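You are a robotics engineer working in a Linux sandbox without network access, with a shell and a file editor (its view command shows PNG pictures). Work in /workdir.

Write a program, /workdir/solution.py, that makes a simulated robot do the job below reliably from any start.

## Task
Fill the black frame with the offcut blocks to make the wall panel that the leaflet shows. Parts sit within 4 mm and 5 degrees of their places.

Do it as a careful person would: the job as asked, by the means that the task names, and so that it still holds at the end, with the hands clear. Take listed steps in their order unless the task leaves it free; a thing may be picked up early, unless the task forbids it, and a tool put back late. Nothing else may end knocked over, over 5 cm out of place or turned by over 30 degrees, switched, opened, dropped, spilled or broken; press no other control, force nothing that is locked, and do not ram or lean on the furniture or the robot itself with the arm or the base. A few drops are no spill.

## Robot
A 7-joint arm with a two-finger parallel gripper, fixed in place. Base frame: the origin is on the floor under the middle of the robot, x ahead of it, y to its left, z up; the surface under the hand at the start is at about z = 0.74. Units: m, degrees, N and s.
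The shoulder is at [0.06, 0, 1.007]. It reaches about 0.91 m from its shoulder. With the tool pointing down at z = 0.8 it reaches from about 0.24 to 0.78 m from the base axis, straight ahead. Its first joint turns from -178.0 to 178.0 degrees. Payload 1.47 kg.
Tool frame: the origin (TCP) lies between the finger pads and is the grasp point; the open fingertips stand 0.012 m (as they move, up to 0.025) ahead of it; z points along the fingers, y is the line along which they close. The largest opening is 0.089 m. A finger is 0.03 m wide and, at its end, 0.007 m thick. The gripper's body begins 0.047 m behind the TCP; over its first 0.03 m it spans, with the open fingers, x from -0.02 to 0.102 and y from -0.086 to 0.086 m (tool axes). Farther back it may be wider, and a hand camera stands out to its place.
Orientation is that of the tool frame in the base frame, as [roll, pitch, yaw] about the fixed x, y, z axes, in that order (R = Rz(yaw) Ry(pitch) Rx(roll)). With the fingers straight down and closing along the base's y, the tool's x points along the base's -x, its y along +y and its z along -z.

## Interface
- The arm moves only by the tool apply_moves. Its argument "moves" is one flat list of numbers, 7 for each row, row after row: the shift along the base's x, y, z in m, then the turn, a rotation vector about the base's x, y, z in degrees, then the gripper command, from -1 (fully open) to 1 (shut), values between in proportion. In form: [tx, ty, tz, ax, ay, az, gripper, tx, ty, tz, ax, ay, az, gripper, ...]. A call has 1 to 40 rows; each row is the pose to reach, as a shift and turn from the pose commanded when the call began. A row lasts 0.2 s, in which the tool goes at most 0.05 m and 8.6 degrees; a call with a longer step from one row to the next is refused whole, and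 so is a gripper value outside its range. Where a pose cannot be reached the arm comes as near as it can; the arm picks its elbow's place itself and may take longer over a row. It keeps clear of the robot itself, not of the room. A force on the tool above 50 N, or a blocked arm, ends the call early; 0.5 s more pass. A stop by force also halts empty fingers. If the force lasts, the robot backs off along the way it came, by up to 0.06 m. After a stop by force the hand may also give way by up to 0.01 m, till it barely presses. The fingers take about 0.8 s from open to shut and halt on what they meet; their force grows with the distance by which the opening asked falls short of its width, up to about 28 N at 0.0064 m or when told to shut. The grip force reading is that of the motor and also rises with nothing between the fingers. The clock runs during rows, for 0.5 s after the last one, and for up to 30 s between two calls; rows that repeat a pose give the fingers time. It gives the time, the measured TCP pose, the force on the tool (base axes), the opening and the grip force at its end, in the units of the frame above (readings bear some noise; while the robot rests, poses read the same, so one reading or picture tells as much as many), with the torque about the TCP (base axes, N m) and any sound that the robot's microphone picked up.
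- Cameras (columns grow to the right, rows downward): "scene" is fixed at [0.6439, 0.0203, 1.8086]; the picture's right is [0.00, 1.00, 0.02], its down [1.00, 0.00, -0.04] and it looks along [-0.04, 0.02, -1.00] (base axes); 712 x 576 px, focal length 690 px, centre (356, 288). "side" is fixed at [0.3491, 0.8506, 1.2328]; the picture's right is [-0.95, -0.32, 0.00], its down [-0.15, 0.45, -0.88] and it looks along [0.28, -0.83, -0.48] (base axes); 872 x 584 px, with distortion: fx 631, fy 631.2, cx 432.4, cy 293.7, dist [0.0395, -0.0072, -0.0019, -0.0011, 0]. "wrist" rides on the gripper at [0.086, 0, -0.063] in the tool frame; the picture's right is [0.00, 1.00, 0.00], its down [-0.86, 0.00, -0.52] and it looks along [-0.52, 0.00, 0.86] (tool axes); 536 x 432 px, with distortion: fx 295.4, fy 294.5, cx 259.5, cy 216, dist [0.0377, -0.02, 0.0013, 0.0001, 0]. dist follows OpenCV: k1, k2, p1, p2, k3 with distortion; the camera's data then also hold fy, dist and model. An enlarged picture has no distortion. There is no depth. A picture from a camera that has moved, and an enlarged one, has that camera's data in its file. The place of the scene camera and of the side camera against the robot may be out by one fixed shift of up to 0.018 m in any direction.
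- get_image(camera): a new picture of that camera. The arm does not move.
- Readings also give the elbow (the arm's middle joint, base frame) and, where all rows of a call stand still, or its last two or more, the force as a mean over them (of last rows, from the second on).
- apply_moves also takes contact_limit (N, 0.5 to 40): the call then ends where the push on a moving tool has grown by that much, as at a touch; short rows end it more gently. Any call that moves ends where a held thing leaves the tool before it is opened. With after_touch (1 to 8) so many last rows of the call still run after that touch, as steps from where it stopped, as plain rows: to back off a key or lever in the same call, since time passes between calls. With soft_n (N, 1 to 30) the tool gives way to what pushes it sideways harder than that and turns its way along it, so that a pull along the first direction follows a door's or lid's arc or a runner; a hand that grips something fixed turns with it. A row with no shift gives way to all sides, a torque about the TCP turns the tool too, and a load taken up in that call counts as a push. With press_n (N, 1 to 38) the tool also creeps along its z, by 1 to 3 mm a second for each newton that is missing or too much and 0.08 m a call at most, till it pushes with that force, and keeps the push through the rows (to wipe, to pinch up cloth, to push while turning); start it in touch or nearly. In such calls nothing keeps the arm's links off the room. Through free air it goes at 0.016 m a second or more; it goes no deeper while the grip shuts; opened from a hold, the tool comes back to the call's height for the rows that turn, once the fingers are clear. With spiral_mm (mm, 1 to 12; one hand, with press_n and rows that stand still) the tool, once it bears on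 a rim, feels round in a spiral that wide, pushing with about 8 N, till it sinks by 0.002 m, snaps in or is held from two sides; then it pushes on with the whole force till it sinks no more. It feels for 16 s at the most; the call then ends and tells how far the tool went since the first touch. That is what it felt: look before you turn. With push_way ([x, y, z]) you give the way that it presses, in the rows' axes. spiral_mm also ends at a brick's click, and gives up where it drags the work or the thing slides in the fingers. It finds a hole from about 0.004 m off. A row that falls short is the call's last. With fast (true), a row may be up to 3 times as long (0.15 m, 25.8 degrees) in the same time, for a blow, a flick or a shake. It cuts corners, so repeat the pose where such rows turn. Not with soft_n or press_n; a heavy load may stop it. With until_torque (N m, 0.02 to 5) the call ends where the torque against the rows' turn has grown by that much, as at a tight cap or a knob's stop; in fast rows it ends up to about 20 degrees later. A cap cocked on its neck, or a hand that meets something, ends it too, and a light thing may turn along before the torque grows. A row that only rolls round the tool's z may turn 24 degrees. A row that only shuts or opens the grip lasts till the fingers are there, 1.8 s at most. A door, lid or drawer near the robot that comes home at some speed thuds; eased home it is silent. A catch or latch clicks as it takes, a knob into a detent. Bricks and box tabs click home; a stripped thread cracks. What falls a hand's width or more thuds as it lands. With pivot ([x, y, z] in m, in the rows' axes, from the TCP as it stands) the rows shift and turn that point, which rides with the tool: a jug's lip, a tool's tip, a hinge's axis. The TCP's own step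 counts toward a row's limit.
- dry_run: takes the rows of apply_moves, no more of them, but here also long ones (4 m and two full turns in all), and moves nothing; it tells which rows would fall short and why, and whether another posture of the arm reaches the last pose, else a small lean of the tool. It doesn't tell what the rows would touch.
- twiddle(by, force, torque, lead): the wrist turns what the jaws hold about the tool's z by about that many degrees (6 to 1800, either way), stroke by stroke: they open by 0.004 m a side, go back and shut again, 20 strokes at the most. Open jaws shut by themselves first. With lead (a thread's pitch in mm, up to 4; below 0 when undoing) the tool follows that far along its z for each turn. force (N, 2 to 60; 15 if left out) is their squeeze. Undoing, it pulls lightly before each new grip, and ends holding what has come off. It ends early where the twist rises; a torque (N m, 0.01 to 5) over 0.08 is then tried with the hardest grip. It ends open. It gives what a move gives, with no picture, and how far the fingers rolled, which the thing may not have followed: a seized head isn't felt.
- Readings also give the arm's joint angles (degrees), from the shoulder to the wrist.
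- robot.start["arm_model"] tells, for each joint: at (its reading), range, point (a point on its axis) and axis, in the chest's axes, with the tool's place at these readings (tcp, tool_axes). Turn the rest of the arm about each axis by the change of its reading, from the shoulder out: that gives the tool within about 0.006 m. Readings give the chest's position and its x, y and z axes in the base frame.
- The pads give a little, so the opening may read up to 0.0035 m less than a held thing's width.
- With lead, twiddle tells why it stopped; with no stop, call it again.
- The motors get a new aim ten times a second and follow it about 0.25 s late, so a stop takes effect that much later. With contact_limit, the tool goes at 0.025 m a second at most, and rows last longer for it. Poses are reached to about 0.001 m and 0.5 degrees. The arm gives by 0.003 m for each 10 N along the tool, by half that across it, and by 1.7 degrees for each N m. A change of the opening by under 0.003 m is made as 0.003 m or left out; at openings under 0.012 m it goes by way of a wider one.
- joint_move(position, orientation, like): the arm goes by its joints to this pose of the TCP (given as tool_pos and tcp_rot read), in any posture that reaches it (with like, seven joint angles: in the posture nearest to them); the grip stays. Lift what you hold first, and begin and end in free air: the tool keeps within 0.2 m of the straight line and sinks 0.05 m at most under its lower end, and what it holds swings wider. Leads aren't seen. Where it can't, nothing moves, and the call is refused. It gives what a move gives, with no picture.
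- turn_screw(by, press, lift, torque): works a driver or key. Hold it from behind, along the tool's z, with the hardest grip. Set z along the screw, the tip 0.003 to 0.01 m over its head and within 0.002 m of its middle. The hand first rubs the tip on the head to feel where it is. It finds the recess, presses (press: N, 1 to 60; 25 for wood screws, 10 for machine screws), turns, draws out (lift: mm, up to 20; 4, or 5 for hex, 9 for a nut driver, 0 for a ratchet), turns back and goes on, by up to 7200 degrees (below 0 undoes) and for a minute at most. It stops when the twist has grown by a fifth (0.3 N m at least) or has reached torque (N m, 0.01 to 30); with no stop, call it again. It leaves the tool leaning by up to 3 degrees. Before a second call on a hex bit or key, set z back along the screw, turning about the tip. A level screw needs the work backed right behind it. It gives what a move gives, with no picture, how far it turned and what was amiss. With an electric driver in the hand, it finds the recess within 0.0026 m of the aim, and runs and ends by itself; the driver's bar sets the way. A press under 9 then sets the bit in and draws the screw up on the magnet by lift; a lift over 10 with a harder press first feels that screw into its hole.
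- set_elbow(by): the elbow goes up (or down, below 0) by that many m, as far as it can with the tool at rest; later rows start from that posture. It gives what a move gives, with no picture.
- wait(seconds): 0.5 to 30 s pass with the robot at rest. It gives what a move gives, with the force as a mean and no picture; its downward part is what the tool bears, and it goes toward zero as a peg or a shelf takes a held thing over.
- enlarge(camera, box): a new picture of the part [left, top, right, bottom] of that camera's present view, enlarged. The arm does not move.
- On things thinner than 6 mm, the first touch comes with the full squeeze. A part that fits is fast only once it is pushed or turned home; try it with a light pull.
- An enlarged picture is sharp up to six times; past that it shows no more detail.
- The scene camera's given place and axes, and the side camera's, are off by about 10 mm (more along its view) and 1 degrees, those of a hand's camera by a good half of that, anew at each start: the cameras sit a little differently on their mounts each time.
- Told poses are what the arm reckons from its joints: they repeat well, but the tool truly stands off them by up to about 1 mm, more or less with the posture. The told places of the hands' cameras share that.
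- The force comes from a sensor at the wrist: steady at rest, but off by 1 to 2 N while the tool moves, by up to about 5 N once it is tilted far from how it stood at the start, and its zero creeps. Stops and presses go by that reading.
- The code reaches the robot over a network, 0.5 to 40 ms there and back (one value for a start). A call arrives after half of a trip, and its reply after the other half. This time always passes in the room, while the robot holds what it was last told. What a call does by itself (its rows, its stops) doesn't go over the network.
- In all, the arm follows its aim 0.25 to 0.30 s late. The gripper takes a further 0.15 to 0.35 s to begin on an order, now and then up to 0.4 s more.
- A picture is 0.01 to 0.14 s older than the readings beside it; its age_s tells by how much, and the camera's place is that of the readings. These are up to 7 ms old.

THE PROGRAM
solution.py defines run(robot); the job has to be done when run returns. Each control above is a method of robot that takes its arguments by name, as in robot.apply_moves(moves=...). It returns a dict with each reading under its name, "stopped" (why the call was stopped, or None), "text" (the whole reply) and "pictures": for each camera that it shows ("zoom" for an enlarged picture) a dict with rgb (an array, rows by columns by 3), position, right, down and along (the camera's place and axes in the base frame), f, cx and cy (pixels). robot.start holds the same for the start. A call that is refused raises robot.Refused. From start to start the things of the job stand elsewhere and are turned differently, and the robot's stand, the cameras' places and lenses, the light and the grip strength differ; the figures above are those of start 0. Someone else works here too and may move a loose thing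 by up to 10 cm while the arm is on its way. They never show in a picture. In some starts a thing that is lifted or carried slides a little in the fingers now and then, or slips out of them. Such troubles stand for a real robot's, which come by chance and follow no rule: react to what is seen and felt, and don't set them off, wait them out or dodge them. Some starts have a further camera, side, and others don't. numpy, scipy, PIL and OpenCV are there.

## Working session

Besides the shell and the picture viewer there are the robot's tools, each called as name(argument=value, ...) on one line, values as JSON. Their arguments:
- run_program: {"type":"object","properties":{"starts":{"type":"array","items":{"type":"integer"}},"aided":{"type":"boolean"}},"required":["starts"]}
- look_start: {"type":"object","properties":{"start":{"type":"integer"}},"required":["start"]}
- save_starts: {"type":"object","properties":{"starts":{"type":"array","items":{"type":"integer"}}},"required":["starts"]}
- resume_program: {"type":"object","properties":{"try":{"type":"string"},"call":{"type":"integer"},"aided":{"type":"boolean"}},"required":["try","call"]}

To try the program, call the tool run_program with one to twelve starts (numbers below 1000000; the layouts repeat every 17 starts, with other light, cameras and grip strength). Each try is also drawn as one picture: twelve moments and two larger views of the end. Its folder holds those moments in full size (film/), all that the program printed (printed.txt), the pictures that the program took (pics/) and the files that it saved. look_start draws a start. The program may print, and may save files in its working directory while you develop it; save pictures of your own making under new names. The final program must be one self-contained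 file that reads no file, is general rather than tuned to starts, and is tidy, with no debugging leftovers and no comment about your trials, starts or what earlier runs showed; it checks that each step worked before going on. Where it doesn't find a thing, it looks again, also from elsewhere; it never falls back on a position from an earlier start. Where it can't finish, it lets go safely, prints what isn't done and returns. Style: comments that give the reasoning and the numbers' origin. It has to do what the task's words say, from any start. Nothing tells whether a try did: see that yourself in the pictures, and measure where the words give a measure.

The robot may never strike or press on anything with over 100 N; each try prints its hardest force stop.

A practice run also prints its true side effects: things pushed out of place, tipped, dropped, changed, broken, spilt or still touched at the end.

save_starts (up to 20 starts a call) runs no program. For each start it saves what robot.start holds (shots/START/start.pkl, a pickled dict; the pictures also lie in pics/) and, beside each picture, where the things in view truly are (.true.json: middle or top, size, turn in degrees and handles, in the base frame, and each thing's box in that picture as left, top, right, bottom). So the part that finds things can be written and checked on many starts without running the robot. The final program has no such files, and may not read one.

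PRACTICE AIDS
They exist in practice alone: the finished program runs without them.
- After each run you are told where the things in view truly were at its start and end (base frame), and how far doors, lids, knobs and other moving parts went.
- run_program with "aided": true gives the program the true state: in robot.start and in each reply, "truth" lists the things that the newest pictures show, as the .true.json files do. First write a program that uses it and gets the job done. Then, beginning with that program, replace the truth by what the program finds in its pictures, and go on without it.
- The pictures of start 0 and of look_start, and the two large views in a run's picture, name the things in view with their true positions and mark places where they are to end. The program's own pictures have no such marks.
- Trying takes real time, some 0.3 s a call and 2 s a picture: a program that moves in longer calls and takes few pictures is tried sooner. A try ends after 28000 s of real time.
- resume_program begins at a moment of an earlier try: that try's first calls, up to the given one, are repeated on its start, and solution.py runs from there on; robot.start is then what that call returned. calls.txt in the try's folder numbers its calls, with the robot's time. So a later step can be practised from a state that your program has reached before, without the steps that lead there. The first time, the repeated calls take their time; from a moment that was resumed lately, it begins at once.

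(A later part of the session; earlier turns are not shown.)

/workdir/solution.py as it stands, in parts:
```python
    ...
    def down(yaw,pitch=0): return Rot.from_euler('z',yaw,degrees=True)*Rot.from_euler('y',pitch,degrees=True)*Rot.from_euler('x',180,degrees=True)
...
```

run_program(starts=[1])

```text
start 1: the program ran to its end; ended at 110 s after 131 calls; force stops 0; side effects: none; picture: runs/007_start1/film.png
truly, at the start (base frame, m): black panel frame middle [0.573, -0.02, 0.76], turned -90.0 degrees; long thin oak block middle [0.602, 0.218, 0.76], turned -90.0 degrees; short thin walnut block middle [0.523, 0.395, 0.761], turned -150.0 degrees; medium thin grey block middle [0.468, -0.352, 0.76], turned -91.0 degrees; medium thin red block middle [0.468, -0.246, 0.761], turned -89.0 degrees; short thick red block middle [0.649, -0.232, 0.767], turned -97.0 degrees; longest thick maple block middle [0.677, -0.358, 0.768], turned -88.0 degrees; medium thick walnut block middle [0.535, -0.352, 0.767], turned -91.0 degrees; short thick cherry block middle [0.728, 0.257, 0.756], turned -112.0 degrees; longest thin grey block middle [0.385, -0.302, 0.76], turned 112.0 degrees; medium thin cherry block middle [0.535, -0.246, 0.761], turned -91.0 degrees; long thin maple block middle [0.669, 0.3, 0.76], turned -92.0 degrees; long thick walnut block middle [0.602, -0.34, 0.768], turned -88.0 degrees; short thick maple block middle [0.468, 0.194, 0.767], turned -89.0 degrees; long thick red block middle [0.468, 0.3, 0.767], turned -88.0 degrees; short thick grey block middle [0.393, -0.197, 0.768], turned -176.0 degrees
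truly, at the end (base frame, m): black panel frame middle [0.573, -0.02, 0.76], turned -90.0 degrees; long thin oak block middle [0.602, 0.218, 0.76], turned -90.0 degrees; short thin walnut block middle [0.523, 0.395, 0.761], turned -150.0 degrees; medium thin grey block middle [0.468, -0.352, 0.76], turned -91.0 degrees; medium thin red block middle [0.468, -0.246, 0.761], turned -89.0 degrees; short thick red block middle [0.649, -0.232, 0.767], turned -97.0 degrees; longest thick maple block middle [0.677, -0.358, 0.768], turned -88.0 degrees; medium thick walnut block middle [0.535, -0.352, 0.767], turned -91.0 degrees; short thick cherry block middle [0.728, 0.257, 0.756], turned -112.0 degrees; longest thin grey block middle [0.385, -0.302, 0.76], turned 112.0 degrees; medium thin cherry block middle [0.535, -0.246, 0.761], turned -91.0 degrees; long thin maple block middle [0.669, 0.3, 0.76], turned -92.0 degrees; long thick walnut block middle [0.602, -0.34, 0.768], turned -88.0 degrees; short thick maple block middle [0.468, 0.194, 0.767], turned -89.0 degrees; long thick red block middle [0.468, 0.3, 0.767], turned -88.0 degrees; short thick grey block middle [0.393, -0.197, 0.768], turned -176.0 degrees
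corr [[0.2, -0.2, -0.3], [0.0, -0.1, 0.6], [-0.1, -0.2, -0.4], [-0.2, -0.2, -0.3], [0.4, 1.0, 0.8]]
down [[-0.1, 1.2, 0.6], [0.0, 0.3, 0.5], [0.3, 0.9, 0.8], [0.0, 0.8, 0.2], [0.6, 0.7, 1.1]]
y+.3 [[0.4, 0.6, 0.8], [0.4, 0.6, 0.9], [-0.1, 2.0, 0.8], [-0.1, 1.9, 0.9], [-0.1, 1.9, 0.8], [-0.1, 1.8, 0.8], [0.4, 3.2, 0.9], [0.3, 3.1, 0.8]]
x+.3 [[0.3, 3.1, 0.9], [0.3, 3.1, 0.8], [0.3, 3.1, 0.8], [1.6, 3.5, 0.8], [1.7, 3.4, 0.8], [1.7, 3.4, 0.9], [1.7, 3.4, 0.8], [2.5, 2.8, 0.8]]
corr [[-0.2, 0.1, 0.1], [-0.2, 0.0, 0.0], [-0.1, 0.0, 0.0], [-0.2, 0.0, 0.0], [1.0, -0.6, 0.0]]
down [[0.8, -0.3, -0.1], [1.0, -0.2, -0.4], [0.9, 0.0, -0.2], [0.9, -0.3, 0.2], [1.1, 0.1, -0.2]]
y+.3 [[1.1, 0.1, 0.2], [1.1, 0.1, 0.2], [0.4, 1.5, 0.2], [0.5, 1.3, 0.3], [0.5, 1.3, 0.2], [1.0, 2.1, 0.3], [1.0, 2.1, 0.2], [1.0, 2.1, 0.3]]
x+.3 [[1.0, 2.1, 0.2], [1.0, 2.1, 0.2], [1.0, 2.1, 0.2], [2.3, 2.9, 0.1], [2.2, 2.9, 0.1], [2.2, 2.8, 0.2], [2.2, 2.9, 0.1], [3.3, 2.2, 0.4]]
corr [[-0.1, 0.5, -0.3], [-0.1, 0.5, 0.7], [0.2, -1.1, -0.5], [-0.0, 0.2, -0.5], [-0.3, 0.3, 0.9]]
down [[0.3, 0.3, 0.4], [-0.0, 0.3, 1.1], [0.2, 0.2, 0.6], [0.2, 0.2, 0.1], [-0.1, 0.2, 1.0]]
y+.3 [[-0.3, 0.1, 0.7], [0.4, 1.1, 0.6], [0.4, 1.0, 0.5], [0.4, 0.9, 0.6], [0.7, 1.2, 0.6], [0.6, 2.2, 0.6], [-0.5, 2.6, 0.5], [-0.4, 2.5, 0.6]]
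x+.3 [[-0.4, 2.5, 0.6], [1.3, 3.0, 0.5], [1.2, 2.9, 0.4], [1.2, 2.9, 0.5], [1.2, 3.0, 0.5], [1.9, 2.4, 0.5], [1.9, 2.5, 0.5], [1.9, 2.5, 0.6]]
corr [[-0.4, 0.0, 0.4], [0.2, 1.1, -0.9], [0.2, -0.9, 0.2], [-0.4, 0.4, 0.3], [0.5, -0.2, 0.2]]
down [[0.8, 0.1, 0.0], [-0.4, 0.5, -0.1], [0.2, 0.5, 0.1], [-0.2, -0.8, -0.6], [0.1, -0.3, 0.3]]
y+.3 [[0.4, 0.5, 0.4], [0.5, 0.4, 0.3], [0.5, 0.4, 0.4], [0.5, 0.4, 0.4], [0.8, 1.3, 0.2], [0.2, 1.7, 0.1], [0.1, 1.6, 0.1], [0.4, 2.6, 0.4]]
x+.3 [[0.4, 2.8, 0.2], [1.3, 2.1, 0.3], [1.2, 2.1, 0.2], [1.2, 2.2, 0.2], [1.2, 2.1, 0.2], [2.2, 1.8, 0.3], [2.1, 1.9, 0.2], [2.1, 1.9, 0.2]]
corr [[-0.4, 0.6, -0.1], [0.5, 0.2, -0.3], [-0.1, -0.6, 1.0], [-0.3, 0.6, -0.3], [0.2, -0.8, -0.2]]
down [[0.3, -0.7, -0.6], [-0.2, -0.4, -0.6], [-0.1, -0.2, 0.3], [0.0, -0.4, -0.1], [0.2, -0.5, -0.7]]
y+.3 [[0.3, -0.5, -0.3], [0.3, -0.5, -0.3], [-0.1, 1.1, -0.3], [-0.1, 1.0, -0.2], [-0.1, 1.0, -0.3], [0.3, 1.9, -0.3], [0.2, 1.8, -0.4], [0.2, 1.8, -0.3]]
x+.3 [[0.2, 1.8, -0.4], [0.2, 1.8, -0.4], [1.8, 2.5, -0.3], [1.6, 2.4, -0.4], [1.6, 2.4, -0.3], [1.6, 2.4, -0.4], [2.4, 2.0, -0.1], [2.4, 2.1, -0.2]]
```

```bash
cd /workdir
mkdir -p parts; cat > parts/10_geom.py <<'E'

# ------------------------------------------------------------------ geometry

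UP = np.array([0.0, 0.0, 1.0])
CORNERS = np.array(list(itertools.product((-1, 1), repeat=3)), float)


def turn(vector):
    """Rotation matrix of a rotation vector in radians."""
    return cv2.Rodrigues(np.asarray(vector, float))[0]


def turn_of(matrix):
    return Rotation.from_matrix(matrix).as_rotvec()


def pose(position=(0, 0, 0), rotation=None):
    T = np.eye(4)
    T[:3, 3] = position
    if rotation is not None:
        T[:3, :3] = rotation
    return T


def level_pose(position, yaw):
    return pose(position, turn(UP * yaw))


def yaw_of(T):
    return np.arctan2(T[1, 0], T[0, 0])


def tilt_of(T):
    """Angle between a pose's z axis and the vertical, whichever way up."""
    return np.arccos(min(1.0, abs(T[2, 2])))


def wrap(angle, period=2 * np.pi):
    return (angle + period / 2) % period - period / 2


def unit(v):
    return v / np.maximum(np.linalg.norm(v, axis=-1, keepdims=True), 1e-12)


def to_world(T, points):
    return np.asarray(points) @ T[:3, :3].T + T[:3, 3]


def to_local(T, points):
    return (np.asarray(points) - T[:3, 3]) @ T[:3, :3]


def nudged(T, twist):
    """T shifted and turned along its own axes."""
    return T @ pose(twist[:3], turn(twist[3:]))


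class Box:
    """A cuboid: the pose of its middle and its size along its own axes."""

    def __init__(self, T, size):
        self.T, self.size = T, np.array(size, float)

    @property
    def centre(self):
        return self.T[:3, 3]

    def corners(self):
        return to_world(self.T, CORNERS * self.size / 2)

    def carried_by(self, T):
        return Box(T @ self.T, self.size)

    def distance(self, points):
        """Distance of points from the surface, below zero inside."""
        over = np.abs(to_local(self.T, points)) - self.size / 2
        return np.linalg.norm(np.maximum(over, 0), axis=-1) + np.minimum(over.max(axis=-1), 0)

    def hides(self, eye, points, margin):
        """Which sight lines from the eye to the points pass through the box."""
        a = to_local(self.T, eye)
        way = to_local(self.T, points) - a
        way = np.where(np.abs(way) < 1e-9, 1e-9, way)
        half = self.size / 2 + margin
        t0, t1 = (-half - a) / way, (half - a) / way
        enter, leave = np.minimum(t0, t1).max(axis=-1), np.maximum(t0, t1).min(axis=-1)
        return (enter < leave) & (enter < 1) & (leave > 0)

    def gap(self, other):
        """Widest separation along the 15 separating axes, below zero where the boxes overlap."""
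        A, B = self.T[:3, :3].T, other.T[:3, :3].T
        crossed = np.cross(A[:, None], B[None]).reshape(9, 3)
        axes = np.vstack([A, B, unit(crossed[np.linalg.norm(crossed, axis=1) > 1e-3])])
        spans = np.abs(axes @ A.T) @ self.size + np.abs(axes @ B.T) @ other.size
        return (np.abs(axes @ (other.centre - self.centre)) - spans / 2).max()


def box_between(low, high):
    low, high = np.array(low, float), np.array(high, float)
    return Box(pose((low + high) / 2), np.abs(high - low))
E
cat > dev/m1.py <<'E'
import itertools,pickle,cv2,numpy as np
from scipy.spatial.transform import Rotation
from scipy import ndimage
exec(open('parts/10_geom.py').read())
np.set_printoptions(precision=3,suppress=True,linewidth=170)
S=pickle.load(open('runs/005_start0/shots.pkl','rb'))
V=[]
for cam,box,r,P in S:
    p=list(P.values())[0]; im=p['rgb']; f=p['f']; c=np.array([p['cx'],p['cy']])-.5
    if 'dist' in p:
        K=np.array([[f,0,c[0]],[0,p['fy'],c[1]],[0,0,1]]);K2=K.copy();K2[1,1]=f
        im=cv2.undistort(im,K,p['dist'],None,K2)
    L=np.log(im.astype(np.float32)+12)
    F=np.dstack([.3*L.mean(2),(L[...,0]-L[...,1])*.707*1.5,(L[...,0]+L[...,1]-2*L[...,2])*.41*1.5])
    R=Rotation.from_matrix(np.column_stack([p['right'],p['down'],p['along']])).as_matrix()
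    V.append(dict(T=pose(p['position'],R),f=f,c=c,F=F,im=im,tool=pose(r['tool_pos'],Rotation.from_euler('xyz',r['tcp_rot'],degrees=True).as_matrix())))
def proj(v,C,X):
    q=to_local(C,X); return q[...,:2]/np.maximum(q[...,2:],1e-3)*v['f']+v['c']
def pts(par,eye):
    x,y,z,yaw,L,W=par[:6]; T=level_pose([x,y,z],yaw); e=to_local(T,eye); out=[];tan=[]
    for ax,(h,l) in enumerate([(L/2,W/2),(W/2,L/2)]):
        for s in (-1,1):
            t=np.arange(-l+.008,l-.005,.008)
            P=np.zeros((len(t),3));P[:,ax]=s*h;P[:,1-ax]=t;P[:,2]=-.016 if s*e[ax]>h else 0
            d=np.zeros((len(t),3));d[:,1-ax]=1
            out.append(P);tan.append(d)
    return to_world(T,np.vstack(out)),np.vstack(tan)@T[:3,:3].T
def cam(v,par): return nudged(v['T'],par[6:12])
par=np.r_[.658,.03,.768,-np.pi/2,.314,.217,np.zeros(6)]
fing=[box_between([-.018,s*.04,-.06],[.018,s*.075,.016]) for s in(-1,1)]
for reach in [.014,.01,.008,.005,.003,.002,.002,.0015,.0015]:
    J=[];Rr=[];Wt=[];vi=[]
    for k,v in enumerate(V):
        C=cam(v,par);X,t=pts(par,C[:3,3]);n=len(X)
        a=unit(np.cross(X-C[:3,3],t)); s=np.linspace(-reach,reach,41)
        G=X[:,None,None]+a[:,None,None]*s[None,:,None,None]+t[:,None,None]*np.linspace(-.003,.003,7)[None,None,:,None]
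        uv=proj(v,C,G).astype(np.float32); h,w=v['F'].shape[:2]
        ok=((uv>1)&(uv<[w-2,h-2])).all((1,2,3))
        for b in fing: ok&=~b.carried_by(v['tool']).hides(C[:3,3],X,.004)
        pr=cv2.remap(v['F'],uv.reshape(n,-1,2),None,cv2.INTER_LINEAR).reshape(n,41,7,3).mean(2)
        g=np.linalg.norm(ndimage.gaussian_filter1d(pr[...,1:],1.5,axis=1,order=1,mode='nearest'),axis=2)
        i=np.argmax(g[:,1:-1]*np.exp(-(s[1:-1]/reach)**2),1)+1;ar=np.arange(n)
        den=g[ar,i-1]-2*g[ar,i]+g[ar,i+1]; off=s[i]+np.clip(.5*(g[ar,i-1]-g[ar,i+1])/np.minimum(den,-1e-9),-1,1)*(s[1]-s[0])
        Jk=[]
        ac=a@C[:3,:3]
        for j in range(12):
            d=np.zeros(12);d[j]=1e-6; p2=par+d
            X2=pts(np.r_[p2[:4],p2[4:6]],C[:3,3])[0]
            if len(X2)!=n: X2=X
            Jk.append(((to_local(cam(v,p2),X2)-to_local(C,X))*ac).sum(1)/1e-6)
        J.append(np.array(Jk).T[ok]);Rr.append(off[ok]);vi+= [k]*ok.sum()
    J=np.vstack(J);Rr=np.concatenate(Rr);w=np.ones(len(Rr));vi=np.array(vi)
    for it in range(8):
        d=np.linalg.solve(J.T@(J*w[:,None])+1e-4*np.eye(12),J.T@(w*Rr));e=Rr-J@d;w=1/(1+(e/(reach/6))**2)
    par+=d; print(reach,len(e),np.median(abs(e))*1000,par[:6]*1000,par[6:9]*1000,np.degrees(par[9:]))
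print([round(np.median(abs(e[vi==k]))*1000,2) for k in range(len(V)) if (vi==k).any()])
pickle.dump((V,par),open('dev/cal.pkl','wb'))
# profiles across the frame at rim height
import matplotlib; matplotlib.use('Agg'); import matplotlib.pyplot as plt
E
python3 dev/m1.py
```

```text
0.014 731 0.357646859498394 [  659.125    30.708   768.851 -1568.127   314.897   222.185] [ -3.515   3.104 -13.451] [ 0.024 -0.557  0.049]
0.01 791 0.2856531423745993 [  659.13     30.735   768.709 -1569.592   314.405   221.779] [ -3.959   3.463 -13.568] [ 0.062 -0.536  0.119]
0.008 802 0.2848056666860205 [  659.135    30.727   768.355 -1569.803   314.26    221.703] [ -3.974   3.218 -13.154] [ 0.032 -0.533  0.137]
0.005 813 0.2854918468794044 [  659.154    30.732   767.991 -1569.961   314.027   221.622] [ -4.005   2.959 -12.66 ] [ 0.001 -0.526  0.146]
0.003 824 0.2821960755245007 [  659.157    30.765   767.605 -1570.143   313.923   221.579] [ -3.997   2.671 -12.188] [-0.028 -0.526  0.149]
0.002 828 0.26318705408427145 [  659.149    30.795   767.443 -1570.194   313.88    221.512] [ -3.983   2.543 -11.972] [-0.044 -0.527  0.136]
0.002 828 0.2567625302434932 [  659.139    30.796   767.558 -1570.117   313.895   221.548] [ -3.981   2.609 -12.125] [-0.038 -0.528  0.127]
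0.0015 830 0.22154194801467844 [  659.132    30.803   767.416 -1570.182   313.864   221.463] [ -3.984   2.493 -11.902] [-0.053 -0.524  0.13 ]
0.0015 830 0.22342891928491146 [  659.141    30.813   767.32  -1569.948   313.787   221.459] [ -3.984   2.451 -11.756] [-0.056 -0.524  0.116]
[np.float64(0.19), np.float64(0.27), np.float64(0.18), np.float64(0.27), np.float64(0.44), np.float64(0.28), np.float64(0.2), np.float64(0.24), np.float64(0.37), np.float64(0.16), np.float64(0.4), np.float64(0.22), np.float64(0.08), np.float64(0.23), np.float64(0.07), np.float64(0.33), np.float64(0.18), np.float64(0.16), np.float64(0.64)]Traceback (most recent call last):
  File "/workdir/dev/m1.py", line 59, in <module>
    import matplotlib; matplotlib.use('Agg'); import matplotlib.pyplot as plt
    ^^^^^^^^^^^^^^^^^
ModuleNotFoundError: No module named 'matplotlib'
```

```bash
cd /workdir; cat > dev/m2.py <<'E'
import itertools,pickle,cv2,numpy as np
from scipy.spatial.transform import Rotation
from scipy import ndimage,signal
exec(open('parts/10_geom.py').read())
np.set_printoptions(precision=1,suppress=True,linewidth=200)
V,par=pickle.load(open('dev/cal.pkl','rb'))
T=level_pose(par[:3],par[3])
def proj(v,C,X):
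    q=to_local(C,X); return q[...,:2]/np.maximum(q[...,2:],1e-3)*v['f']+v['c']
rows=[]
def prof(k,ax,at,z,lo,hi):
    v=V[k];C=nudged(v['T'],par[6:12]); s=np.arange(lo,hi,.0001); t=at+np.linspace(-.008,.008,30)
    P=np.zeros((len(t),len(s),3));P[...,ax]=s;P[...,1-ax]=t[:,None];P[...,2]=z
    uv=proj(v,C,to_world(T,P)).astype(np.float32)
    im=cv2.remap(v['im'],uv,None,cv2.INTER_CUBIC)
    p=np.log(im.mean((0,2))+5); g=ndimage.gaussian_filter1d(p,1.5,order=1)
    pk,_=signal.find_peaks(abs(g),height=.008,prominence=.006)
    print(k,'eye',to_local(T,C[:3,3])*1000,[(round(s[i]*1000,1),int(g[i]*1000)) for i in pk if im[:,max(0,i-9):i+9].min()>0])
import builtins
_r=round
round=lambda x,n:float(_r(x,n))
print('across (y)')
for k,at in [(5,-.125),(7,-.125),(15,.125),(17,.125),(11,-.1),(13,.11),(3,-.1),(19,.1)]: prof(k,1,at,0,-.12,.12)
print('along (x)')
for k,at in [(5,-.08),(7,.08),(7,.04),(15,-.08),(17,.04),(17,.08),(11,0),(11,-.04),(13,0),(13,-.04),(3,0),(19,0)]: prof(k,0,at,0,-.165,.165)
E
python3 dev/m2.py
```

```text
across (y)
5 eye [-219.9  -63.   136.7] []
7 eye [-199.7   57.   136.1] [(17.9, -17), (19.1, -24), (19.7, 40), (20.9, 20), (22.2, -72), (23.2, 80), (24.5, 8), (57.5, -25), (58.8, -41), (59.6, 82), (61.7, 43), (66.2, 8), (94.6, -39), (97.3, -23), (97.9, 8), (98.8, -25), (99.4, 77), (100.1, 64), (110.3, 67), (110.8, -43), (111.2, 24)]
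15 eye [219.8 -34.8 136.1] []
17 eye [210.   65.2 135.8] [(17.1, -9), (19.6, 18), (21.0, -80), (22.4, -51), (23.5, 95), (24.5, 11), (56.9, -11), (59.8, 28), (61.1, -101), (62.0, 63), (63.4, 15), (66.2, 9), (94.4, -15), (97.3, -12), (97.9, 51), (99.1, -39), (99.6, 51), (100.2, -15), (110.6, 63), (111.3, 36)]
11 eye [-104.7   31.6  146.9] [(-61.0, -13), (-59.3, -11), (-58.0, 70), (-56.0, -144), (-54.5, -16), (-54.0, 108), (-52.8, 11), (-20.8, -20), (-19.5, -47), (-19.1, 67), (-17.9, 41), (-16.4, -106), (-15.3, 134), (-14.0, 11), (18.4, -57), (20.1, -76), (20.8, 151), (22.1, 10), (23.3, 59), (24.1, 15)]
13 eye [105.6  30.5 146. ] [(-61.2, -10), (-59.6, -21), (-58.4, 71), (-57.1, 10), (-56.4, -145), (-55.9, 12), (-54.9, -10), (-54.4, 109), (-53.1, 8), (-20.1, -30), (-19.5, 59), (-18.3, 48), (-16.8, -136), (-15.7, 140), (18.0, -22), (19.7, 20), (20.5, 32), (21.7, 18), (22.9, 15), (26.2, 8)]
3 eye [-137.8  -42.7  277.1] [(-117.4, -10), (-111.7, -11), (-110.6, 50), (-100.7, -9), (-99.9, 92), (-99.0, -113), (-98.0, 66), (-63.6, -35), (-61.7, -52), (-61.0, 95), (-58.3, 29), (-24.5, -57), (-22.3, 23), (-21.7, -72), (-21.0, 96), (-18.9, 43), (14.4, -35), (16.9, -23), (18.1, -33), (19.0, 108), (20.1, -16), (20.9, 43), (54.7, -48), (56.3, -63), (57.1, 19), (58.2, -15), (59.0, 124), (60.1, -18), (60.8, 16)]
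19 eye [137.7  -5.  277. ] [(-116.3, -8), (-110.2, 21), (-100.5, -9), (-99.7, 81), (-98.8, -143), (-97.0, 78), (-63.2, -15), (-61.3, -26), (-60.5, 44), (-58.1, -41), (-57.4, 63), (-23.6, -37), (-22.6, 12), (-21.4, -33), (-20.5, 53), (-18.1, 19), (15.4, -30), (17.2, -9), (17.8, 20), (18.6, -53), (19.5, 74), (20.7, -20), (21.5, 32), (55.3, -21), (57.0, -12), (58.3, -27), (59.4, 42), (61.2, 45), (93.0, -22), (99.2, 40), (110.0, 74), (110.8, -31)]
along (x)
5 eye [-219.9  -63.   136.7] [(-164.7, -8), (-164.2, 13), (-163.5, -175), (-162.9, 14), (-160.6, 148), (-160.0, -153), (-157.5, 57), (-146.2, 89), (-145.6, -37)]
7 eye [-199.7   57.   136.1] [(-162.8, -11), (-161.9, -111), (-160.3, -19), (-159.9, 98), (-159.5, -90), (-157.8, 48), (-157.1, 28), (-146.7, 20), (-146.3, -26), (-145.8, 45), (-145.0, 8)]
7 eye [-199.7   57.   136.1] [(-162.8, -10), (-161.9, -162), (-161.4, 15), (-160.4, -13), (-160.0, 91), (-159.5, -89), (-159.1, 14), (-157.7, 47), (-146.5, 10), (-145.8, 39)]
15 eye [219.8 -34.8 136.1] [(145.6, -57), (156.4, -26), (157.4, -128), (158.2, -18), (159.7, 29), (160.5, -47), (161.3, -12), (162.1, -10), (163.5, 95), (164.3, 28)]
17 eye [210.   65.2 135.8] [(145.5, -50), (146.1, 8), (156.4, -30), (157.5, -157), (158.3, -13), (159.5, 32), (160.0, -41), (160.9, -13), (162.6, 110), (163.6, 23), (164.6, 13)]
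17 eye [210.   65.2 135.8] [(145.7, -36), (156.4, -20), (156.8, 32), (157.5, -163), (159.4, 40), (160.0, -40), (161.3, -9), (162.6, 105), (163.8, 15)]
11 eye [-104.7   31.6  146.9] [(-157.6, -143), (-157.1, 20), (-146.8, -11), (-146.4, 16), (-145.8, -138), (-144.2, 143), (-143.3, 15)]
11 eye [-104.7   31.6  146.9] [(-157.7, -128), (-145.9, -88), (-144.8, -9), (-144.3, 111), (-143.1, 13)]
13 eye [105.6  30.5 146. ] [(142.4, -8), (143.5, -102), (145.2, 50), (145.8, -16), (156.3, 20), (157.0, 28)]
13 eye [105.6  30.5 146. ] [(143.6, -81), (145.3, 45), (145.9, -11), (157.0, 42)]
3 eye [-137.8  -42.7  277.1] [(-160.2, -9), (-157.7, -58), (-156.9, 32), (-146.7, 8), (-145.9, -72), (-145.3, 54), (-142.2, 9), (-38.3, 19)]
19 eye [137.7  -5.  277. ] [(36.0, -19), (145.5, -51), (146.1, 14), (156.7, 21), (157.4, -69), (159.3, 20)]
```

```bash
cd /workdir
cat > parts/00_head.py <<'E'
import itertools

import cv2
import numpy as np
from scipy import ndimage, optimize
from scipy.spatial.transform import Rotation
E
cat > parts/20_arm.py <<'E'


# ------------------------------------------------------------------ the arm

WIDEST = 0.089           # largest opening
FINGER = 0.030           # width of a finger
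ROW_STEP, ROW_TURN, ROWS = 0.04, np.radians(8), 40   # a little under the limits of a row


def tip_length(opening):
    """How far the fingertips stand ahead of the TCP.

    They swing on an arc: 25 mm at the most (near 18 mm opening) and 12 mm when fully open.
    """
    return 0.025 - 0.013 * ((opening - 0.018) / (WIDEST - 0.018)) ** 2


def finger_boxes(opening):
    """The fingers in the tool frame: 7 mm thick at their ends and thicker toward the knuckles."""
    tip, inner = tip_length(opening), opening / 2
    parts = ((0.008, tip - 0.005, tip), (0.014, tip - 0.040, tip - 0.005), (0.040, -0.050, tip - 0.040))
    return [box_between((-FINGER / 2, side * inner, back), (FINGER / 2, side * (inner + thick), front))
            for side in (-1, 1) for thick, back, front in parts]


def hand_boxes(opening):
    """Fingers, gripper body, hand camera with its bracket, and wrist in the tool frame."""
    return finger_boxes(opening) + [
        box_between((-0.025, -0.086, -0.080), (0.025, 0.086, -0.047)),
        box_between((-0.050, -0.070, -0.150), (0.045, 0.070, -0.080)),
        box_between((0.0, -0.020, -0.120), (0.104, 0.020, -0.047)),
        box_between((-0.060, -0.060, -0.330), (0.060, 0.060, -0.150))]


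def tool_down(position, heading):
    """Tool pose with the fingers straight down and its x (the camera's side) toward the heading."""
    return pose(position, turn(UP * heading) @ np.diag([1.0, -1.0, -1.0]))


def backed_off(T, distance):
    return nudged(T, (0, 0, -distance, 0, 0, 0))


def shifted(T, shift):
    return pose(T[:3, 3] + shift, T[:3, :3])


def azimuth(position):
    return np.arctan2(position[1], position[0])


def twist_and_lean(T):
    """A tool orientation as a turn from the radial direction and a lean from straight down.

    The turn is, but for its sign, the last joint's angle, so it must never pass 180 degrees.
    """
    axis = np.cross(-UP, T[:3, 2])
    lean = unit(axis) * np.arctan2(np.linalg.norm(axis), -T[2, 2])
    return wrap(yaw_of(turn(-lean) @ T[:3, :3]) - azimuth(T[:3, 3])), lean


def path_between(A, B, step=ROW_STEP):
    """Poses along the straight line from A to B, turning the way that the last joint allows."""
    (twist_a, lean_a), (twist_b, lean_b) = twist_and_lean(A), twist_and_lean(B)
    way = B[:3, 3] - A[:3, 3]
    count = max(1, int(np.ceil(np.linalg.norm(way) / step)))
    while True:
        poses = []
        for s in np.arange(count + 1) / count:
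            p = A[:3, 3] + s * way
            T = tool_down(p, azimuth(p) + twist_a + s * (twist_b - twist_a))
            poses.append(pose(p, turn(lean_a + s * (lean_b - lean_a)) @ T[:3, :3]))
        cosine = min((np.sum(a[:3, :3] * b[:3, :3]) - 1) / 2 for a, b in zip(poses, poses[1:]))
        if cosine >= np.cos(ROW_TURN):
            return poses[1:]
        count += 1 + count // 8


class Kinematics:
    """The arm's model, to tell beforehand which poses it reaches with room to spare."""

    # Joint ranges in degrees with the elbow up: short of the stops, of the stretched elbow
    # (joint 4 near 26) and of the straight wrist (joint 6 at 0).
    LOW = np.radians([-170, -110, -1, 32, -100, 12, -160])
    HIGH = np.radians([170, 112, 1, 178, 100, 150, 160])

    def __init__(self, start):
        model = start["arm_model"]
        chest = pose(start["chest position"], np.array(start["chest axes"]).T)
        self.at = np.radians(model["at"])
        self.points = to_world(chest, model["point"])
        self.axes = unit(np.array(model["axis"]) @ chest[:3, :3].T)
        self.tool = chest @ pose(model["tcp"], Rotation.from_matrix(np.array(model["tool_axes"]).T).as_matrix())

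    def forward(self, q):
        T, points, axes = np.eye(4), [], []
        for point, axis, angle in zip(self.points, self.axes, q - self.at):
            points.append(to_world(T, point))
            axes.append(T[:3, :3] @ axis)
            R = turn(axis * angle)
            T = T @ pose(point - R @ point, R)
        return T @ self.tool, np.array(points), np.array(axes)

    def solve(self, T):
        """Joint angles for a tool pose with the elbow up, or None."""
        q = np.array([azimuth(T[:3, 3]), 0.3, 0.0, 1.8, 0.0, 1.0, -twist_and_lean(T)[0]])
        for _ in range(40):
            now, points, axes = self.forward(q)
            error = np.r_[T[:3, 3] - now[:3, 3], 0.3 * turn_of(T[:3, :3] @ now[:3, :3].T)]
            if np.linalg.norm(error) < 3e-4:
                return q
            J = np.vstack([np.cross(axes, now[:3, 3] - points).T, 0.3 * axes.T])
            J[:, 2] = 0
            step = J.T @ np.linalg.solve(J @ J.T + 1e-5 * np.eye(6), error)
            moved = np.clip(q + step * min(1.0, 0.4 / np.abs(step).max()), self.LOW, self.HIGH)
            if np.abs(moved - q).max() < 1e-4:
                break
            q = moved
        return None


class Arm:
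    """Moves to absolute poses, and keeps the newest readings."""

    def __init__(self, robot):
        self.robot = robot
        self.kinematics = Kinematics(robot.start)
        self.read(robot.start)
        self.aim, self.samples = self.T.copy(), 1
        self.opening = WIDEST

    def read(self, reply):
        self.T = pose(reply["tool_pos"], Rotation.from_euler("xyz", reply["tcp_rot"], degrees=True).as_matrix())
        self.width, self.force = reply["width"], np.array(reply["force"])
        self.joints = np.radians(reply["joint angles"])
        self.stopped = reply["stopped"]

    def reaches(self, T):
        return self.kinematics.solve(T) is not None

    def follow(self, poses, **options):
        """Run through the poses; False if the arm stopped or fell short on the way."""
        for first in range(0, len(poses), ROWS):
            part = poses[first:first + ROWS]
            rows = [np.r_[T[:3, 3] - self.aim[:3, 3], np.degrees(turn_of(T[:3, :3] @ self.aim[:3, :3].T)),
                          1 - 2 * self.opening / WIDEST] for T in part]
            self.read(self.robot.apply_moves(moves=np.concatenate(rows).tolist(), **options))
            miss = np.linalg.inv(part[-1]) @ self.T
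            miss = np.r_[miss[:3, 3], turn_of(miss[:3, :3])]
            if self.stopped or np.linalg.norm(miss[:3]) > 0.004 or np.linalg.norm(miss[3:]) > 0.04:
                self.aim, self.samples = self.T.copy(), 1
                return False
            # Rows count from the commanded pose, which is never told.  The tool comes to rest
            # some 0.4 mm about it, so the mean of the last few misses keeps track of it.
            moved = np.linalg.norm(part[-1][:3, 3] - self.aim[:3, 3]) > 0.002
            self.samples = min(self.samples + moved, 6)
            self.aim = nudged(part[-1], miss * moved / self.samples)
        return True

    def move(self, *goals, step=ROW_STEP, rest=0, **options):
        """Go through the goals on straight lines, and stay at the last for so many rows."""
        poses = [self.aim]
        for goal in goals:
            poses += path_between(poses[-1], goal, step)
        return self.follow(poses[1:] + poses[-1:] * rest, **options)

    def set_opening(self, opening):
        self.opening = float(np.clip(opening, 0, WIDEST))
        self.follow([self.aim] * 3)

    def unwind(self, T):
        """Go by the joints to a pose in free air, into the elbow-up posture that all plans assume."""
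        angles = Rotation.from_matrix(T[:3, :3]).as_euler("xyz", degrees=True)
        self.read(self.robot.joint_move(position=T[:3, 3].tolist(), orientation=angles.tolist(),
                                        like=np.degrees(self.kinematics.solve(T)).tolist()))
        self.aim, self.samples = self.T.copy(), 1
E
cat > dev/collect.py <<'E'

import pickle
def run(robot):
    arm=Arm(robot)
    p=robot.start['pictures']['wrist']
    C=pose(p['position'],Rotation.from_matrix(np.column_stack([p['right'],p['down'],p['along']])).as_matrix())
    mount=np.linalg.inv(arm.T)@C
    shots=[]
    def pic(tag,box=(0,0,536,432),cam='wrist'):
        r=robot.enlarge(camera=cam,box=list(box))
        shots.append((tag,arm.T.copy(),arm.width,dict(r['pictures']['zoom'])))
    def look_pose(eye,target,heading):
        d=unit(np.array(target)-eye); h=np.array([np.cos(heading),np.sin(heading),0])
        right=unit(np.cross(d,h)); R=np.column_stack([right,np.cross(d,right),d])@turn([-np.radians(14),0,0])
        return pose(eye,R)@np.linalg.inv(mount)
    def look(tag,eye,target,heading):
        eye=np.array(eye,float)
        for k in range(15):
            T=look_pose(eye,target,heading)
            if arm.reaches(T): break
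            r=np.hypot(*eye[:2]); eye[:2]*=1-np.sign(r-.5)*0.02/r
        ok=arm.move(T,rest=1); print(tag,k,ok,T[:3,3].round(3),np.degrees(arm.joints).round(0),arm.stopped); pic(tag)
    arm.unwind(tool_down([.45,0,1.08],0))
    look('over',[.55,-.15,1.25],[.55,-.15,.75],0)
    look('over',[.55,.2,1.25],[.55,.2,.75],0)
    f=[t for t in robot.start['truth'] if 'frame' in t['name']][0]
    c=np.array([f['centre'][0]-.012,f['centre'][1],.76])
    for dx,ys in ((-.11,(.39,.13,-.13,-.39)),(.11,(-.39,-.13,.13,.39))):
        for y in ys: look('survey',c+[dx,y,.33],c+[dx,y,0],0)
    for e,t,h in [((-.02,.16,.17),(0,.10,0),90),((.0,.0,.30),(0,.08,0),90),((-.14,0,.2),(-.06,0,0),0),((0,0,.30),(0,-.08,0),-90),((-.02,-.16,.17),(0,-.10,0),-90)]:
        look('frame',c+e,c+t,np.radians(h))
    look('leaflet',c+[-.08,-.05,.36],c+[.27,0,.11],np.radians(-150))
    look('leaflet',c+[-.05,-.05,.40],c+[.27,0,.11],np.radians(-90))
    pickle.dump((shots,mount),open('shots.pkl','wb'))
E
cat parts/00_head.py parts/10_geom.py parts/20_arm.py dev/collect.py > solution.py
```

```text
(no output)
```

run_program(starts=[0], aided=true)

```text
start 0: the program ran to its end; ended at 45 s after 35 calls; force stops 0; side effects: none; picture: runs/008_start0/film.png
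truly, at the start (base frame, m): black panel frame middle [0.673, 0.03, 0.76], turned -90.0 degrees; long thin oak block middle [0.702, 0.268, 0.76], turned -90.0 degrees; short thin walnut block middle [0.627, 0.455, 0.761], turned 135.0 degrees; medium thin grey block middle [0.568, -0.302, 0.76], turned -91.0 degrees; medium thin red block middle [0.568, -0.196, 0.761], turned -89.0 degrees; short thick red block middle [0.702, -0.184, 0.767], turned -91.0 degrees; longest thick maple block middle [0.769, -0.22, 0.768], turned -91.0 degrees; medium thick walnut block middle [0.635, -0.302, 0.767], turned -91.0 degrees; short thick cherry block middle [0.827, 0.272, 0.762], turned -18.0 degrees; longest thin grey block middle [0.501, -0.302, 0.76], turned -92.0 degrees; medium thin cherry block middle [0.635, -0.196, 0.761], turned -91.0 degrees; long thin maple block middle [0.761, 0.391, 0.76], turned 82.0 degrees; long thick walnut block middle [0.702, -0.29, 0.768], turned -88.0 degrees; short thick maple block middle [0.51, 0.166, 0.767], turned -80.0 degrees; long thick red block middle [0.568, 0.35, 0.767], turned -89.0 degrees; short thick grey block middle [0.482, -0.121, 0.768], turned 70.0 degrees
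truly, at the end (base frame, m): black panel frame middle [0.673, 0.03, 0.76], turned -90.0 degrees; long thin oak block middle [0.702, 0.268, 0.76], turned -90.0 degrees; short thin walnut block middle [0.627, 0.455, 0.761], turned 135.0 degrees; medium thin grey block middle [0.568, -0.302, 0.76], turned -91.0 degrees; medium thin red block middle [0.568, -0.196, 0.761], turned -89.0 degrees; short thick red block middle [0.702, -0.184, 0.767], turned -91.0 degrees; longest thick maple block middle [0.769, -0.22, 0.768], turned -91.0 degrees; medium thick walnut block middle [0.635, -0.302, 0.767], turned -91.0 degrees; short thick cherry block middle [0.827, 0.272, 0.762], turned -18.0 degrees; longest thin grey block middle [0.501, -0.302, 0.76], turned -92.0 degrees; medium thin cherry block middle [0.635, -0.196, 0.761], turned -91.0 degrees; long thin maple block middle [0.761, 0.391, 0.76], turned 82.0 degrees; long thick walnut block middle [0.702, -0.29, 0.768], turned -88.0 degrees; short thick maple block middle [0.51, 0.166, 0.767], turned -80.0 degrees; long thick red block middle [0.568, 0.35, 0.767], turned -89.0 degrees; short thick grey block middle [0.482, -0.121, 0.768], turned 70.0 degrees
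over 0 True [ 0.486 -0.149  1.165] [ -7. -17. -13. 106.   2.  74. -20.] None
over 0 True [0.486 0.201 1.165] [  5. -13.  21. 102.  -3.  74.  26.] None
survey 0 True [0.487 0.421 1.005] [ 20.  18.  34.  94. -26.  62.  63.] None
survey 0 True [0.487 0.161 1.005] [  4. -16.  18. 132.  -2.  48.  23.] None
survey 0 True [ 0.487 -0.099  1.005] [ -5. -19.  -9. 135.   2.  47. -15.] None
survey 0 True [ 0.487 -0.359  1.005] [-16.   8. -30. 106.  19.  56. -54.] None
survey 0 True [ 0.707 -0.359  1.005] [-24.  52. -21.  40.  27.  76. -38.] None
survey 0 True [ 0.707 -0.099  1.005] [ 10.  24. -25.  86.  16.  55. -19.] None
survey 0 True [0.707 0.161 1.005] [ 33.  27. -23.  82.   7.  56.  10.] None
survey 1 True [0.694 0.414 1.002] [ 42.  55. -18.  36.   5.  72.  34.] None
frame 0 True [0.647 0.102 0.871] [ 16.  25.  -6. 102.  -1.  47. -79.] None
frame 0 True [ 0.66  -0.01   0.961] [ -13.   30.    1.   80.   32.   79. -111.] None
frame 14 True [0.47  0.03  0.854] [ -43.  -12.   52.  151.  175.   12. -162.] None
frame 0 True [0.662 0.07  0.961] [-119.  -69.   92.   72.   38.   87.   78.] None
frame 0 True [ 0.649 -0.042  0.871] [-129.  -55.  104.   98.   62.   70.   50.] None
leaflet 0 True [0.675 0.029 1.114] [-100.  -56.   73.  106.   73.   57.  105.] None
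leaflet 0 True [0.669 0.053 1.109] [-92. -59.  75. 112.  71.  45.  60.] None
```

```bash
cd /workdir
sed -i 's/-100, 12, -160/-100, 25, -160/' parts/20_arm.py
python3 - <<'E'
s=open('dev/collect.py').read()
s=s.replace("((-.14,0,.2),(-.06,0,0),0)","((.06,0,.2),(-.03,0,0),0)")
s=s.replace("ok=arm.move(T,rest=1); print(tag,k,ok,T[:3,3].round(3),np.degrees(arm.joints).round(0),arm.stopped); pic(tag)","""ok=arm.move(T,rest=1)
        if not ok or k: print(tag,k,ok,T[:3,3].round(3),np.degrees(arm.joints).round(0),arm.stopped)
        if abs(arm.joints[2])>np.radians(33):
            j=arm.joints[2]; arm.read(robot.set_elbow(by=0.2)); print('elbow',round(np.degrees(j)),round(np.degrees(arm.joints[2])),((arm.T[:3,3]-T[:3,3])*1000).round(1))
        pic(tag)""")
open('dev/collect.py','w').write(s)
E
cat parts/00_head.py parts/10_geom.py parts/20_arm.py dev/collect.py > solution.py
```

```text
(no output)
```

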